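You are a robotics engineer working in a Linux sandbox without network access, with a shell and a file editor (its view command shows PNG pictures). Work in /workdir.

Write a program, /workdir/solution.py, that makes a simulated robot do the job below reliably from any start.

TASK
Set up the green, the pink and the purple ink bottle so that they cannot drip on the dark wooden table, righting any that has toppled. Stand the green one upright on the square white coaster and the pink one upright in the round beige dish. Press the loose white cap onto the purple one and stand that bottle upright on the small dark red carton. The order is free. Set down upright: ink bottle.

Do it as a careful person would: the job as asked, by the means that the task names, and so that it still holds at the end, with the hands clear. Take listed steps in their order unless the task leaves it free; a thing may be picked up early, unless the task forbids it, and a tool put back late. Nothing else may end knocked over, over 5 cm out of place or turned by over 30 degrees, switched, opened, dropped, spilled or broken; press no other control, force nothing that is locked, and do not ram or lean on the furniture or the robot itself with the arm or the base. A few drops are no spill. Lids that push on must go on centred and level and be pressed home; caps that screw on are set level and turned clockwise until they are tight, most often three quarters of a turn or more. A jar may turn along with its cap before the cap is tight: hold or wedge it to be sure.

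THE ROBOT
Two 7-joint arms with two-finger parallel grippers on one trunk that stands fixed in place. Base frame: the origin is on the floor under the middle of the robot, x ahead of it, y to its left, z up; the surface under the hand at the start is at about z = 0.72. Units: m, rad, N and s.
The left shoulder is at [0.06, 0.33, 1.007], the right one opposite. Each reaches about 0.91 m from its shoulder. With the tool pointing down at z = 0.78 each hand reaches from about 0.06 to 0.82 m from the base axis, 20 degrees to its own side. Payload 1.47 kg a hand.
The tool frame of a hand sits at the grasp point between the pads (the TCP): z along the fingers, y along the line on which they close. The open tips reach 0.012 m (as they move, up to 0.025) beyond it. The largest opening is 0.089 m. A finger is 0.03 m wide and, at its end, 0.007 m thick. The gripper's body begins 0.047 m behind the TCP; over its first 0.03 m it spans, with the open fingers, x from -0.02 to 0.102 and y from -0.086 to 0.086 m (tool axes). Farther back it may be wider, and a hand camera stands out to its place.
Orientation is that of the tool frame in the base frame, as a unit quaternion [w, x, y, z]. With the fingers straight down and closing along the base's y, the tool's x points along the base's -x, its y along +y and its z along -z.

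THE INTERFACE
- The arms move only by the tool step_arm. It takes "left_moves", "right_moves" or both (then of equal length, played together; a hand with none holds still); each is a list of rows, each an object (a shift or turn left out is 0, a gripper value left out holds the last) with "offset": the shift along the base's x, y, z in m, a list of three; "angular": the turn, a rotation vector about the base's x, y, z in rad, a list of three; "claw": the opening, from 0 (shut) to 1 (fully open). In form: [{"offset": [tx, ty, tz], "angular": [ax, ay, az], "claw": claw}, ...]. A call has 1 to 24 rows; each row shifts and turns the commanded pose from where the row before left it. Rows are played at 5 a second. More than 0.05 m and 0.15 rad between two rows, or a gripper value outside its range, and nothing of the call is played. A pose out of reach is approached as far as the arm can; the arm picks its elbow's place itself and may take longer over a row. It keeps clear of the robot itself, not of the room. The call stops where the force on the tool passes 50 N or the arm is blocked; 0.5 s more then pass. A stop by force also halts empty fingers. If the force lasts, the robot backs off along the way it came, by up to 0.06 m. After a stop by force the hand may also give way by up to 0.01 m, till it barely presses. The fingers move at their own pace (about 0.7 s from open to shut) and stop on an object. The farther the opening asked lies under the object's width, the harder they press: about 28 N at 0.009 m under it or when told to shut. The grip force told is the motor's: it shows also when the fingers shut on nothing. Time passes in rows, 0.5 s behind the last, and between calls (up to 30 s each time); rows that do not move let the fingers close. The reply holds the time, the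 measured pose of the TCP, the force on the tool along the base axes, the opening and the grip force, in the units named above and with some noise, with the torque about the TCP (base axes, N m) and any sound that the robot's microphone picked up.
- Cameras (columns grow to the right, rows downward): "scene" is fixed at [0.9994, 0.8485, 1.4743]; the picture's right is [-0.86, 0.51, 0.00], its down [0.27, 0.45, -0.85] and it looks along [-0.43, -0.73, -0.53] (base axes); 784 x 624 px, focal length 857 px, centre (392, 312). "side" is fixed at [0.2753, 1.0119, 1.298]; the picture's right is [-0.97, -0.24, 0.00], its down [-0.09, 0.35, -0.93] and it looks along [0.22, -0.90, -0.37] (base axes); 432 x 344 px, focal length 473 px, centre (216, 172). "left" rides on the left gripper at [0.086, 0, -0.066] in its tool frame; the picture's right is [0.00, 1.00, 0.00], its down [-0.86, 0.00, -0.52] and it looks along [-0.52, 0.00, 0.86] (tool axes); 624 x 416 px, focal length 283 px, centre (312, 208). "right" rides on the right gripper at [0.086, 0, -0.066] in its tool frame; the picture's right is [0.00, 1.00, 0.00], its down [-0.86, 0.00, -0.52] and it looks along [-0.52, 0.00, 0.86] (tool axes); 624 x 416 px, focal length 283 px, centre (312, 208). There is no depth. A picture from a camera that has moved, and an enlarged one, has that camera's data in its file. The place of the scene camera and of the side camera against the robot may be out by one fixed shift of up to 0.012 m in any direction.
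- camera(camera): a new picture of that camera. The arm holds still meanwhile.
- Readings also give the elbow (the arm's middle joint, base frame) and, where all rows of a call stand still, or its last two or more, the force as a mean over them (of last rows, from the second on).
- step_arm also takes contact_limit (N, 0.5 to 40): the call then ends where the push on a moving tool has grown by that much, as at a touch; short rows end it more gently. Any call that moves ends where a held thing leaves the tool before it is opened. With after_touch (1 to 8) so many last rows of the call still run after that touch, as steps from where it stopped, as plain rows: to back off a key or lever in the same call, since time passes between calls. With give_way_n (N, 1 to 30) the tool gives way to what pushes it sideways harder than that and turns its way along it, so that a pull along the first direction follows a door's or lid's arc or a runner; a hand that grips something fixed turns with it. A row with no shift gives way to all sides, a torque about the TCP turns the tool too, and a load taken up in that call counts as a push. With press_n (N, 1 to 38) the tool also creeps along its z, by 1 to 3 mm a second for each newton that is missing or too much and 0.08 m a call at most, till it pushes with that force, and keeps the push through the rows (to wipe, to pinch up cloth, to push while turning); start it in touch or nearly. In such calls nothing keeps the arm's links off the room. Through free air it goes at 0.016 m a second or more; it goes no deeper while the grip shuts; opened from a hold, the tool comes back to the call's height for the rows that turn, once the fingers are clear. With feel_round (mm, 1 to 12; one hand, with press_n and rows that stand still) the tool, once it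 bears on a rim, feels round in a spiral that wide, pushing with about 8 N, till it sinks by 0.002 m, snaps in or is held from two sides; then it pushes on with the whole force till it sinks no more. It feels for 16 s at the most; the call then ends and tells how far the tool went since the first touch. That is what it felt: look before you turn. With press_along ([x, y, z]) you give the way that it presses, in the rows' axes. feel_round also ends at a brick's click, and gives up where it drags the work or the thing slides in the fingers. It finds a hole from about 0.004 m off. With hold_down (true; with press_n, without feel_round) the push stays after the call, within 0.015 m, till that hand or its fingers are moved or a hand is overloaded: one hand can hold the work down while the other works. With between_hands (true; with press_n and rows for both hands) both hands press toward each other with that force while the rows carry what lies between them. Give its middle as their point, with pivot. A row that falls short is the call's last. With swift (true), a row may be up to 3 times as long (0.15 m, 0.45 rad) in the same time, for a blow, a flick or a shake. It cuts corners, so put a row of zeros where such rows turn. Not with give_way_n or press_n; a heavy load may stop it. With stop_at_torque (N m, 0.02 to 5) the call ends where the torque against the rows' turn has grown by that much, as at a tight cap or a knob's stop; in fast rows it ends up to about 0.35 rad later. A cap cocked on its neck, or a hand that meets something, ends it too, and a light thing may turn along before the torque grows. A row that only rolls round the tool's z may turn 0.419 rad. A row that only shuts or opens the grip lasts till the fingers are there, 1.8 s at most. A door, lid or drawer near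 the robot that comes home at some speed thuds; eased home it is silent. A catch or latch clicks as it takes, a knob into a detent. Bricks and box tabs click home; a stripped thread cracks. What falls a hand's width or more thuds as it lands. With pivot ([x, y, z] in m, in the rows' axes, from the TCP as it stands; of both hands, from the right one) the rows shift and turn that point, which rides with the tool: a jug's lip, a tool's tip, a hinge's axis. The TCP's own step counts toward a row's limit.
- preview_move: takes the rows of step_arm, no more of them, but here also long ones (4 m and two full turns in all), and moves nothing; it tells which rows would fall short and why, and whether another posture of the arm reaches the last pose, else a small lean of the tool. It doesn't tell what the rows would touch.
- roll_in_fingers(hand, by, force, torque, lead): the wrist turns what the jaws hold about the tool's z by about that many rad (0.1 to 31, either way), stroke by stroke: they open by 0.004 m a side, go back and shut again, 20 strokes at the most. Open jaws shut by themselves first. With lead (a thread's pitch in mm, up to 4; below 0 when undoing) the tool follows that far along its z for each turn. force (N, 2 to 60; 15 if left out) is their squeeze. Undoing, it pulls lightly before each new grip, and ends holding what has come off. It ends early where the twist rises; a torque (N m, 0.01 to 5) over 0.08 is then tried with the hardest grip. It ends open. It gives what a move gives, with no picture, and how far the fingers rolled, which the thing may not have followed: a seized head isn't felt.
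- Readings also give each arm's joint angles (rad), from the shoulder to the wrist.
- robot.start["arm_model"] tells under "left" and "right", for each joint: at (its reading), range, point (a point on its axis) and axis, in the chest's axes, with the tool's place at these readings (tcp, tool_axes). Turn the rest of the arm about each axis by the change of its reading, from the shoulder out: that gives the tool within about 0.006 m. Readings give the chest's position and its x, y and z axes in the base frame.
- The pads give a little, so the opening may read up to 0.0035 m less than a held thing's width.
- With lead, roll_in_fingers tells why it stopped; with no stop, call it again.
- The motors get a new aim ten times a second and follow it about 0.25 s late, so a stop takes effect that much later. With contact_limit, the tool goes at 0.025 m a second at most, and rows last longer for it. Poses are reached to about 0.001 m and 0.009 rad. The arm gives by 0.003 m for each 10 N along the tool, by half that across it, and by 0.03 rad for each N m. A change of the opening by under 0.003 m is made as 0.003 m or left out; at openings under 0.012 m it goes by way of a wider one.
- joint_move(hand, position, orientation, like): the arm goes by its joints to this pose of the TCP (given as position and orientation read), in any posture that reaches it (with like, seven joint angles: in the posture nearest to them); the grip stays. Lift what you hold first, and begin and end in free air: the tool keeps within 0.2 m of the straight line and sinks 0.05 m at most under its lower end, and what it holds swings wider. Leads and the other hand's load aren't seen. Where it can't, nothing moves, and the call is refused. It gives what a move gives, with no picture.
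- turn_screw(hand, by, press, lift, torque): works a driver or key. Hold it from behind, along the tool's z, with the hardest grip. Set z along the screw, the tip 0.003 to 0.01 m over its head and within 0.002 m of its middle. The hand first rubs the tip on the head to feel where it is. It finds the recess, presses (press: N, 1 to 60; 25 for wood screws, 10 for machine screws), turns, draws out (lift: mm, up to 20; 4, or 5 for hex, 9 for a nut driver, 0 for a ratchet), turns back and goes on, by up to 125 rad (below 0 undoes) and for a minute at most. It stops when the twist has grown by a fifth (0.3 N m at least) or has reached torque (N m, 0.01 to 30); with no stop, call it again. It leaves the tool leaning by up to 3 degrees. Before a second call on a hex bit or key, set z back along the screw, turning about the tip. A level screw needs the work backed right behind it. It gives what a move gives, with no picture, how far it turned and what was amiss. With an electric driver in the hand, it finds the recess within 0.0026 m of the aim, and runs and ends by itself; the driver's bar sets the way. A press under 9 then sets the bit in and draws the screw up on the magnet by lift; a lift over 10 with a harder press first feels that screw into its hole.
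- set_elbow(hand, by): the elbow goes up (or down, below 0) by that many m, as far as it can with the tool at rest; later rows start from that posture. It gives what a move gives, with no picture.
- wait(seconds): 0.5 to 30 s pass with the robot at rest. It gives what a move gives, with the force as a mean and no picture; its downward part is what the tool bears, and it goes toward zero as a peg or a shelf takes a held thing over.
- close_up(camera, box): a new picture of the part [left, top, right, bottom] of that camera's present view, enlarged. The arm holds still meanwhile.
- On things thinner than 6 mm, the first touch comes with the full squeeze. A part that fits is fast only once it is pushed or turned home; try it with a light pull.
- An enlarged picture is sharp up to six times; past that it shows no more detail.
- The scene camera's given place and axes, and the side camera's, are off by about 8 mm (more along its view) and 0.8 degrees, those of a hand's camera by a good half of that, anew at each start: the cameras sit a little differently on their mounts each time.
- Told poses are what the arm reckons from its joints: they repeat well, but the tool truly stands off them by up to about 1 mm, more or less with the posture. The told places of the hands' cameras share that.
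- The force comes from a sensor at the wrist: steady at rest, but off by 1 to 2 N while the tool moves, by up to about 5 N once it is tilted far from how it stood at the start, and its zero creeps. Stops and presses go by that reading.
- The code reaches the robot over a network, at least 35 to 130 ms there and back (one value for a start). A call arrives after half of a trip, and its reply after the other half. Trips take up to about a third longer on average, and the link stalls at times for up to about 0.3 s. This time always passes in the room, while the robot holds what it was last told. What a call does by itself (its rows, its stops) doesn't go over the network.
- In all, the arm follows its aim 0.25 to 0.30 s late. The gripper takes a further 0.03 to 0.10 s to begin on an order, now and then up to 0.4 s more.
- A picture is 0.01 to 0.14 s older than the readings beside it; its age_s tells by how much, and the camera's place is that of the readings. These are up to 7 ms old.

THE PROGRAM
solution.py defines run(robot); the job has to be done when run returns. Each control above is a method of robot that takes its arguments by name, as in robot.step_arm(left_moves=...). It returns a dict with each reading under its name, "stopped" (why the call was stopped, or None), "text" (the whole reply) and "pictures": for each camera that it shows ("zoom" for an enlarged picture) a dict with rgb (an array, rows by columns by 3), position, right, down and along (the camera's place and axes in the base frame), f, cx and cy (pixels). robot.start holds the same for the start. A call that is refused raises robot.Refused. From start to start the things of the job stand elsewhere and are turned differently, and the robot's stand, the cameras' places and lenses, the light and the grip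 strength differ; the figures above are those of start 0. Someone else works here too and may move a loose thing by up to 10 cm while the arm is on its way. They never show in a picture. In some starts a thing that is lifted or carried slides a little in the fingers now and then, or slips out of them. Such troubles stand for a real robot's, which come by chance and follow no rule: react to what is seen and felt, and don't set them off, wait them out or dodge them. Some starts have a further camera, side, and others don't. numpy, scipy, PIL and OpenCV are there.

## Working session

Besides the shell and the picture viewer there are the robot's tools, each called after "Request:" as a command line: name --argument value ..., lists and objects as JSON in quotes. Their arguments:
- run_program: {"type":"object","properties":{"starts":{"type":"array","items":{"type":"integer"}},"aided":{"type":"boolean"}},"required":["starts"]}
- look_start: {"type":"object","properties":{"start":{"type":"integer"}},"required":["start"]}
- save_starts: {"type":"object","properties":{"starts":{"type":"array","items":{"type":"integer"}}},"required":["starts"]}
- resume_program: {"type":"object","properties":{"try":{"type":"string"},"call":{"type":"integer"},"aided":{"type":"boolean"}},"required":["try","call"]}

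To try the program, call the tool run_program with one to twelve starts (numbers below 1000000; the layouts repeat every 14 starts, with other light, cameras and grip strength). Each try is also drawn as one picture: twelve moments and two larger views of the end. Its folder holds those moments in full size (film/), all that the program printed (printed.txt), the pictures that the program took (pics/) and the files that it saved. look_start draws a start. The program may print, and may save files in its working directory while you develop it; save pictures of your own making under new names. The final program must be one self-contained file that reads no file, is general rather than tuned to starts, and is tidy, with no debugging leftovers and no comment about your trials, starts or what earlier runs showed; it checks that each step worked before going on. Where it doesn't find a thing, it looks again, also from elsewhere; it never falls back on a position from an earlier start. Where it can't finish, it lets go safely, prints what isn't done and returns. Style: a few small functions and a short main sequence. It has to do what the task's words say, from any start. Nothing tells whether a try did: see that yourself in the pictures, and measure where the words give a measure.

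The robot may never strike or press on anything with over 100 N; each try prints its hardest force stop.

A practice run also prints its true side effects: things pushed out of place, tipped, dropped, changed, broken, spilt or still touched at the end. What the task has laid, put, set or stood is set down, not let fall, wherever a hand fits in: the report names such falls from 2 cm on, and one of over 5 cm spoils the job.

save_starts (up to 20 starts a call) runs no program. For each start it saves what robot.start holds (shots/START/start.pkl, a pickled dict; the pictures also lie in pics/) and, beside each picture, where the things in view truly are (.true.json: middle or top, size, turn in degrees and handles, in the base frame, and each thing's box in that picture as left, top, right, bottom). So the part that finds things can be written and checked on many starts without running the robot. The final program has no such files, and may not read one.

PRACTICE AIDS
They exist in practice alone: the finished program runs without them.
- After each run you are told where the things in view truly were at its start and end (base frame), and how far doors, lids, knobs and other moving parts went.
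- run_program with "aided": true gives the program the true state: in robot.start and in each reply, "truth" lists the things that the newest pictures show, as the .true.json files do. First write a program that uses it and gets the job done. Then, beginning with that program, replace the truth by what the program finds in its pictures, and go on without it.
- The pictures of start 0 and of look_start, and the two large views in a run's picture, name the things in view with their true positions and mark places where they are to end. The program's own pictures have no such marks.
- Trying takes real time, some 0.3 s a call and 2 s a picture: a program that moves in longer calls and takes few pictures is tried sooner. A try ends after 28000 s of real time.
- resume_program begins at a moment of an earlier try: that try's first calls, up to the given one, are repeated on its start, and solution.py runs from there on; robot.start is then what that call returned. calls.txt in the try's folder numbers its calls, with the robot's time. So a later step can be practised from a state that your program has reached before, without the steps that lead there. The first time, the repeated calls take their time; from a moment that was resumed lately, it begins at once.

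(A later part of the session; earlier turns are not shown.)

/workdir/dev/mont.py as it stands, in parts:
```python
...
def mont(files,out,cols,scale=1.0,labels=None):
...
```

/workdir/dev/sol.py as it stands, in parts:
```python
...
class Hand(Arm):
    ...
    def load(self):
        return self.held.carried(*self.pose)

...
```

```bash
cd /workdir; ls runs | grep '^024'; d=$(ls -d runs/024_start* | head -1); ls $d; ls $d/film; ls $d/pics | tail -8; cat $d/printed.txt; ls runs/024* -d; cat dev/mont.py
```

```text
024_start253
024_start254
024_start255
024_start256
024_start257
024_start258
024_start259
024_start260
024_start261
024_start263
024_start264
024_start265
calls.txt
film
film.png
pics
printed.txt
solution.py
00_0s.png
01_46s.png
02_102s.png
03_135s.png
04_185s.png
05_231s.png
06_268s.png
07_279s.png
08_315s.png
09_335s.png
10_349s.png
11_394s.png
404_right.json
404_right.png
410_right.json
410_right.png
413_right.json
413_right.png
414_scene.json
414_scene.png
All three bottles stand in their places and the purple one is capped.
runs/024_start253
runs/024_start254
runs/024_start255
runs/024_start256
runs/024_start257
runs/024_start258
runs/024_start259
runs/024_start260
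runs/024_start261
runs/024_start263
runs/024_start264
runs/024_start265
import sys,cv2,numpy as np
def mont(files,out,cols,scale=1.0,labels=None):
    ims=[cv2.imread(f) if isinstance(f,str) else f for f in files]
    ims=[cv2.resize(i,None,fx=scale,fy=scale,interpolation=cv2.INTER_AREA if scale<1 else cv2.INTER_CUBIC) for i in ims]
    h=max(i.shape[0] for i in ims);w=max(i.shape[1] for i in ims)
    rows=(len(ims)+cols-1)//cols
    M=np.zeros((rows*h,cols*w,3),np.uint8)
    for k,i in enumerate(ims):
        i=i.copy()
        if labels: cv2.putText(i,str(labels[k]),(5,18),0,0.6,(0,255,255),2)
        M[k//cols*h:k//cols*h+i.shape[0],k%cols*w:k%cols*w+i.shape[1]]=i
    cv2.imwrite(out,M)
if __name__=='__main__':
    mont(sys.argv[4:],sys.argv[1],int(sys.argv[2]),float(sys.argv[3]))
```

```bash
cd /workdir/dev; cat > endcheck2.py <<'EOF'
import sys,glob,json,cv2,numpy as np
from mont import mont
ims=[]
for d in sorted(glob.glob('../runs/%s_start*'%sys.argv[1])):
    f=sorted(glob.glob(d+'/pics/*_scene.png'))[-1]; im=cv2.imread(f); c=json.load(open(f[:-3]+'json'))
    R=np.column_stack([c['right'],c['down'],c['along']]); l=(np.array([.66,0,.81])-c['position'])@R; u,v=(l[:2]/l[2]*c['f']+[c['cx'],c['cy']]).astype(int)
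    im=cv2.copyMakeBorder(im,200,200,200,200,cv2.BORDER_CONSTANT); u+=200; v+=200
    im=cv2.resize(im[v-140:v+140,u-200:u+200],(600,420),interpolation=cv2.INTER_CUBIC); cv2.putText(im,d.split('start')[1]+' '+f.split('/')[-1],(4,16),0,.55,(0,255,255),2); ims.append(im)
mont(ims[:6],'m0.png',3); mont(ims[6:],'m1.png',3)
EOF
python endcheck2.py 024
```

```text
(no output)
```

View /workdir/dev/m0.png

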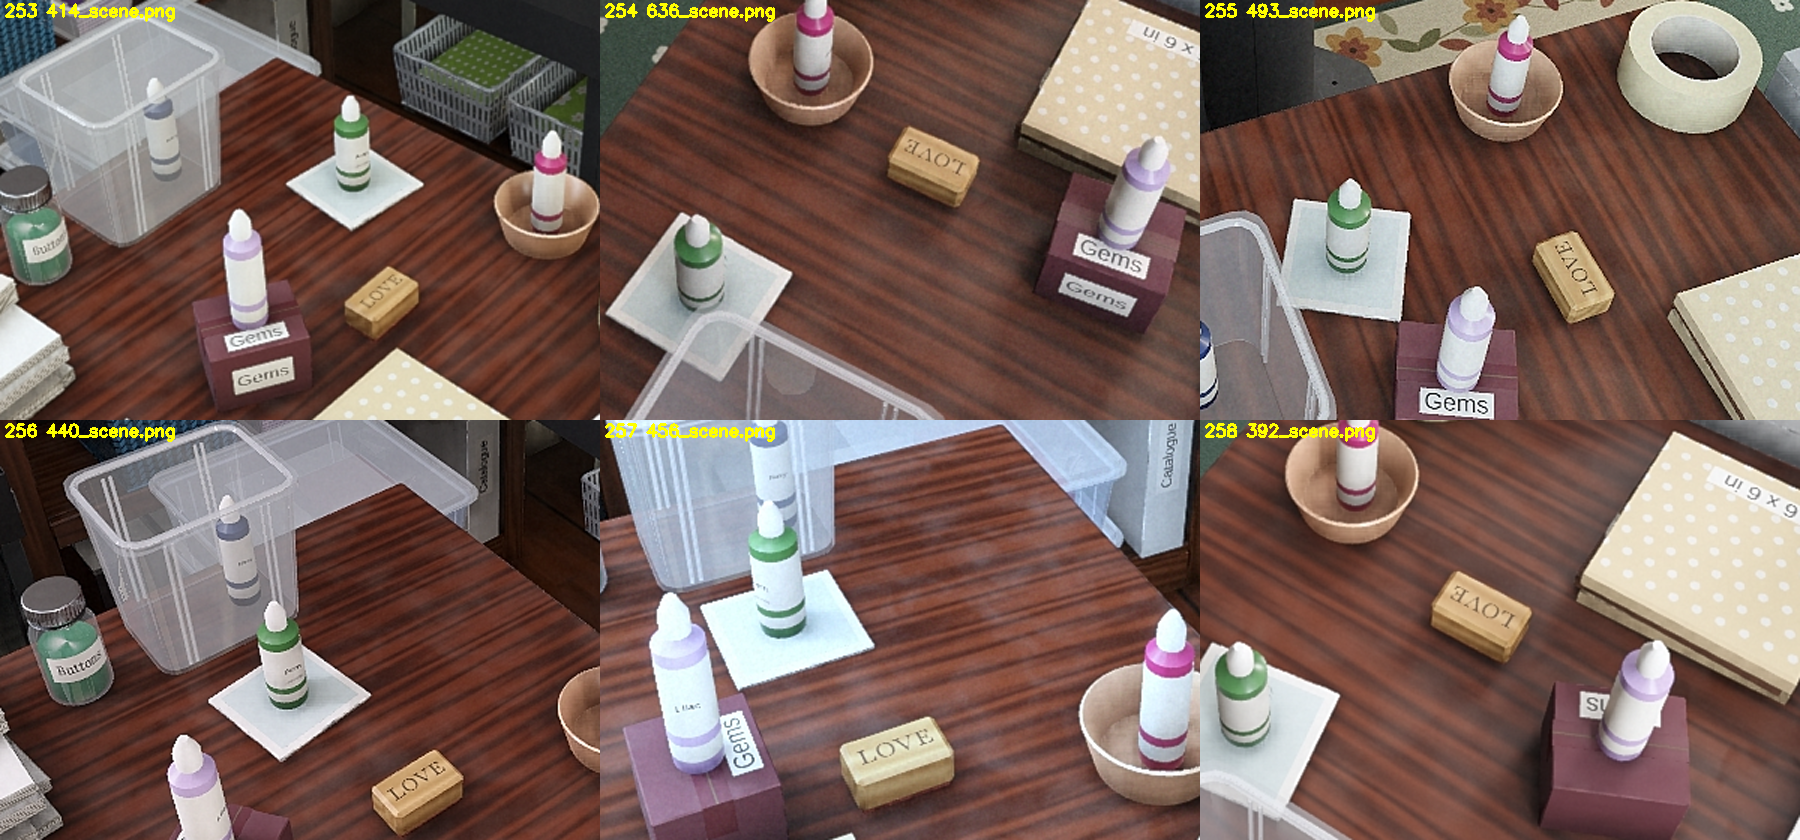

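View /workdir/dev/m1.png

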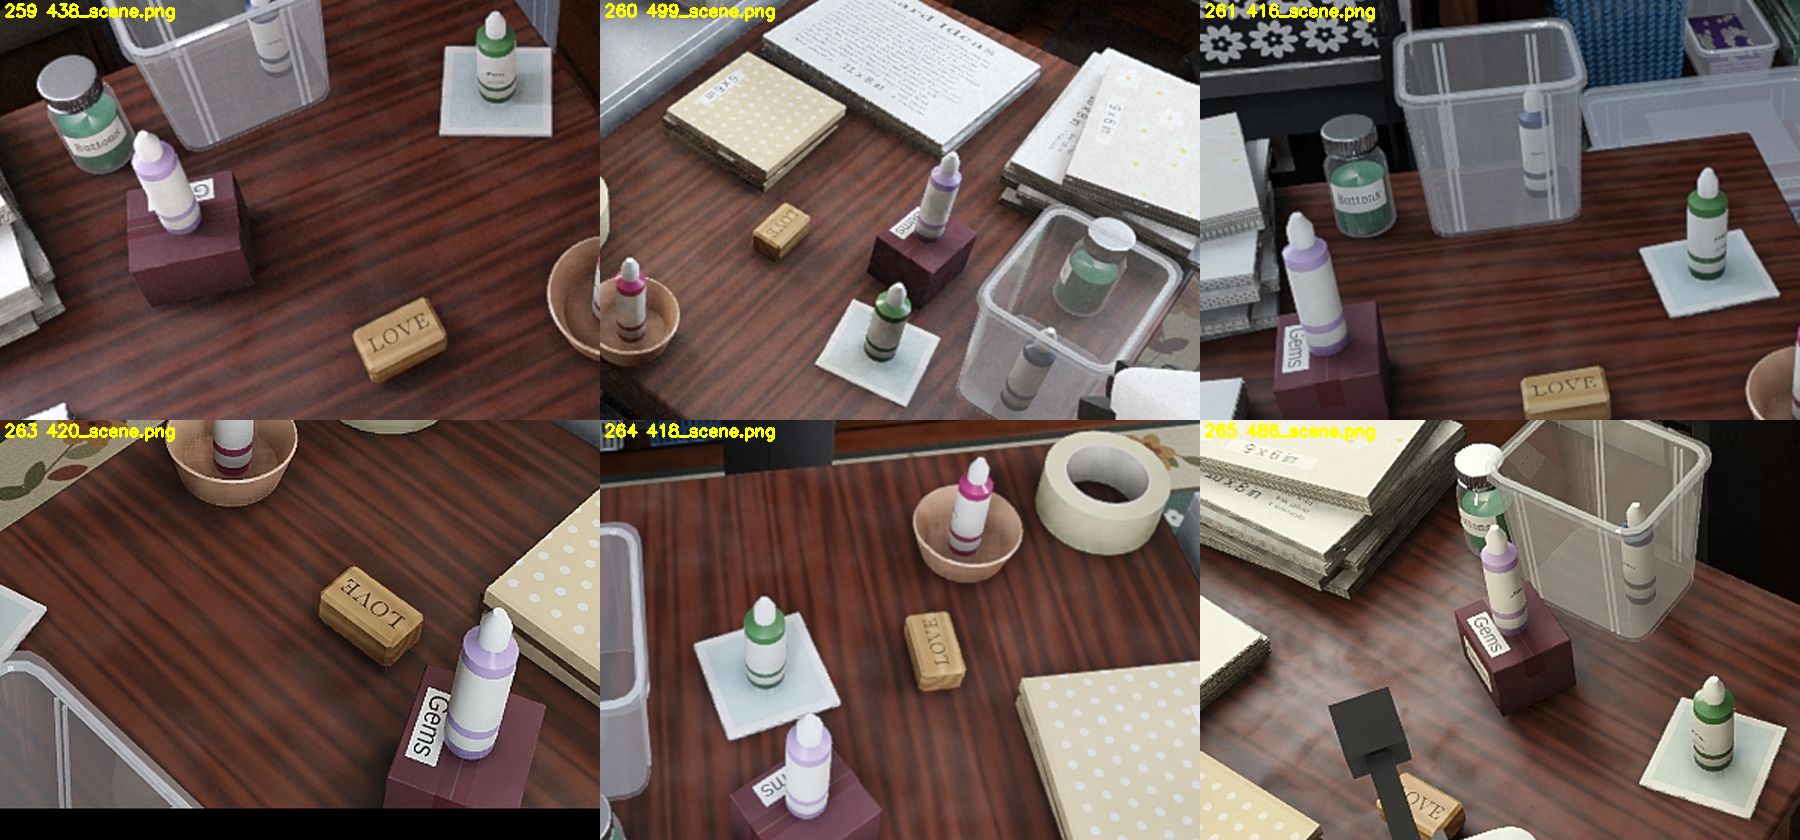

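```bash
cd /workdir; for d in runs/024_start*; do echo "== $d: $(md5sum < $d/solution.py)"; cat $d/printed.txt; done
```

```text
== runs/024_start253: d663a05b2a758546ac1608fcf08018f1  -
All three bottles stand in their places and the purple one is capped.
== runs/024_start254: d663a05b2a758546ac1608fcf08018f1  -
Looking again: the pink left the fingers
Looking again: the pink left the fingers
Looking again: the pink left the fingers
All three bottles stand in their places and the purple one is capped.
== runs/024_start255: d663a05b2a758546ac1608fcf08018f1  -
Looking again: the coaster is not where it was
All three bottles stand in their places and the purple one is capped.
== runs/024_start256: d663a05b2a758546ac1608fcf08018f1  -
All three bottles stand in their places and the purple one is capped.
== runs/024_start257: d663a05b2a758546ac1608fcf08018f1  -
Looking again: the green left the fingers
All three bottles stand in their places and the purple one is capped.
== runs/024_start258: d663a05b2a758546ac1608fcf08018f1  -
All three bottles stand in their places and the purple one is capped.
== runs/024_start259: d663a05b2a758546ac1608fcf08018f1  -
All three bottles stand in their places and the purple one is capped.
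== runs/024_start260: d663a05b2a758546ac1608fcf08018f1  -
All three bottles stand in their places and the purple one is capped.
== runs/024_start261: d663a05b2a758546ac1608fcf08018f1  -
All three bottles stand in their places and the purple one is capped.
== runs/024_start263: d663a05b2a758546ac1608fcf08018f1  -
All three bottles stand in their places and the purple one is capped.
== runs/024_start264: d663a05b2a758546ac1608fcf08018f1  -
All three bottles stand in their places and the purple one is capped.
== runs/024_start265: d663a05b2a758546ac1608fcf08018f1  -
All three bottles stand in their places and the purple one is capped.
```

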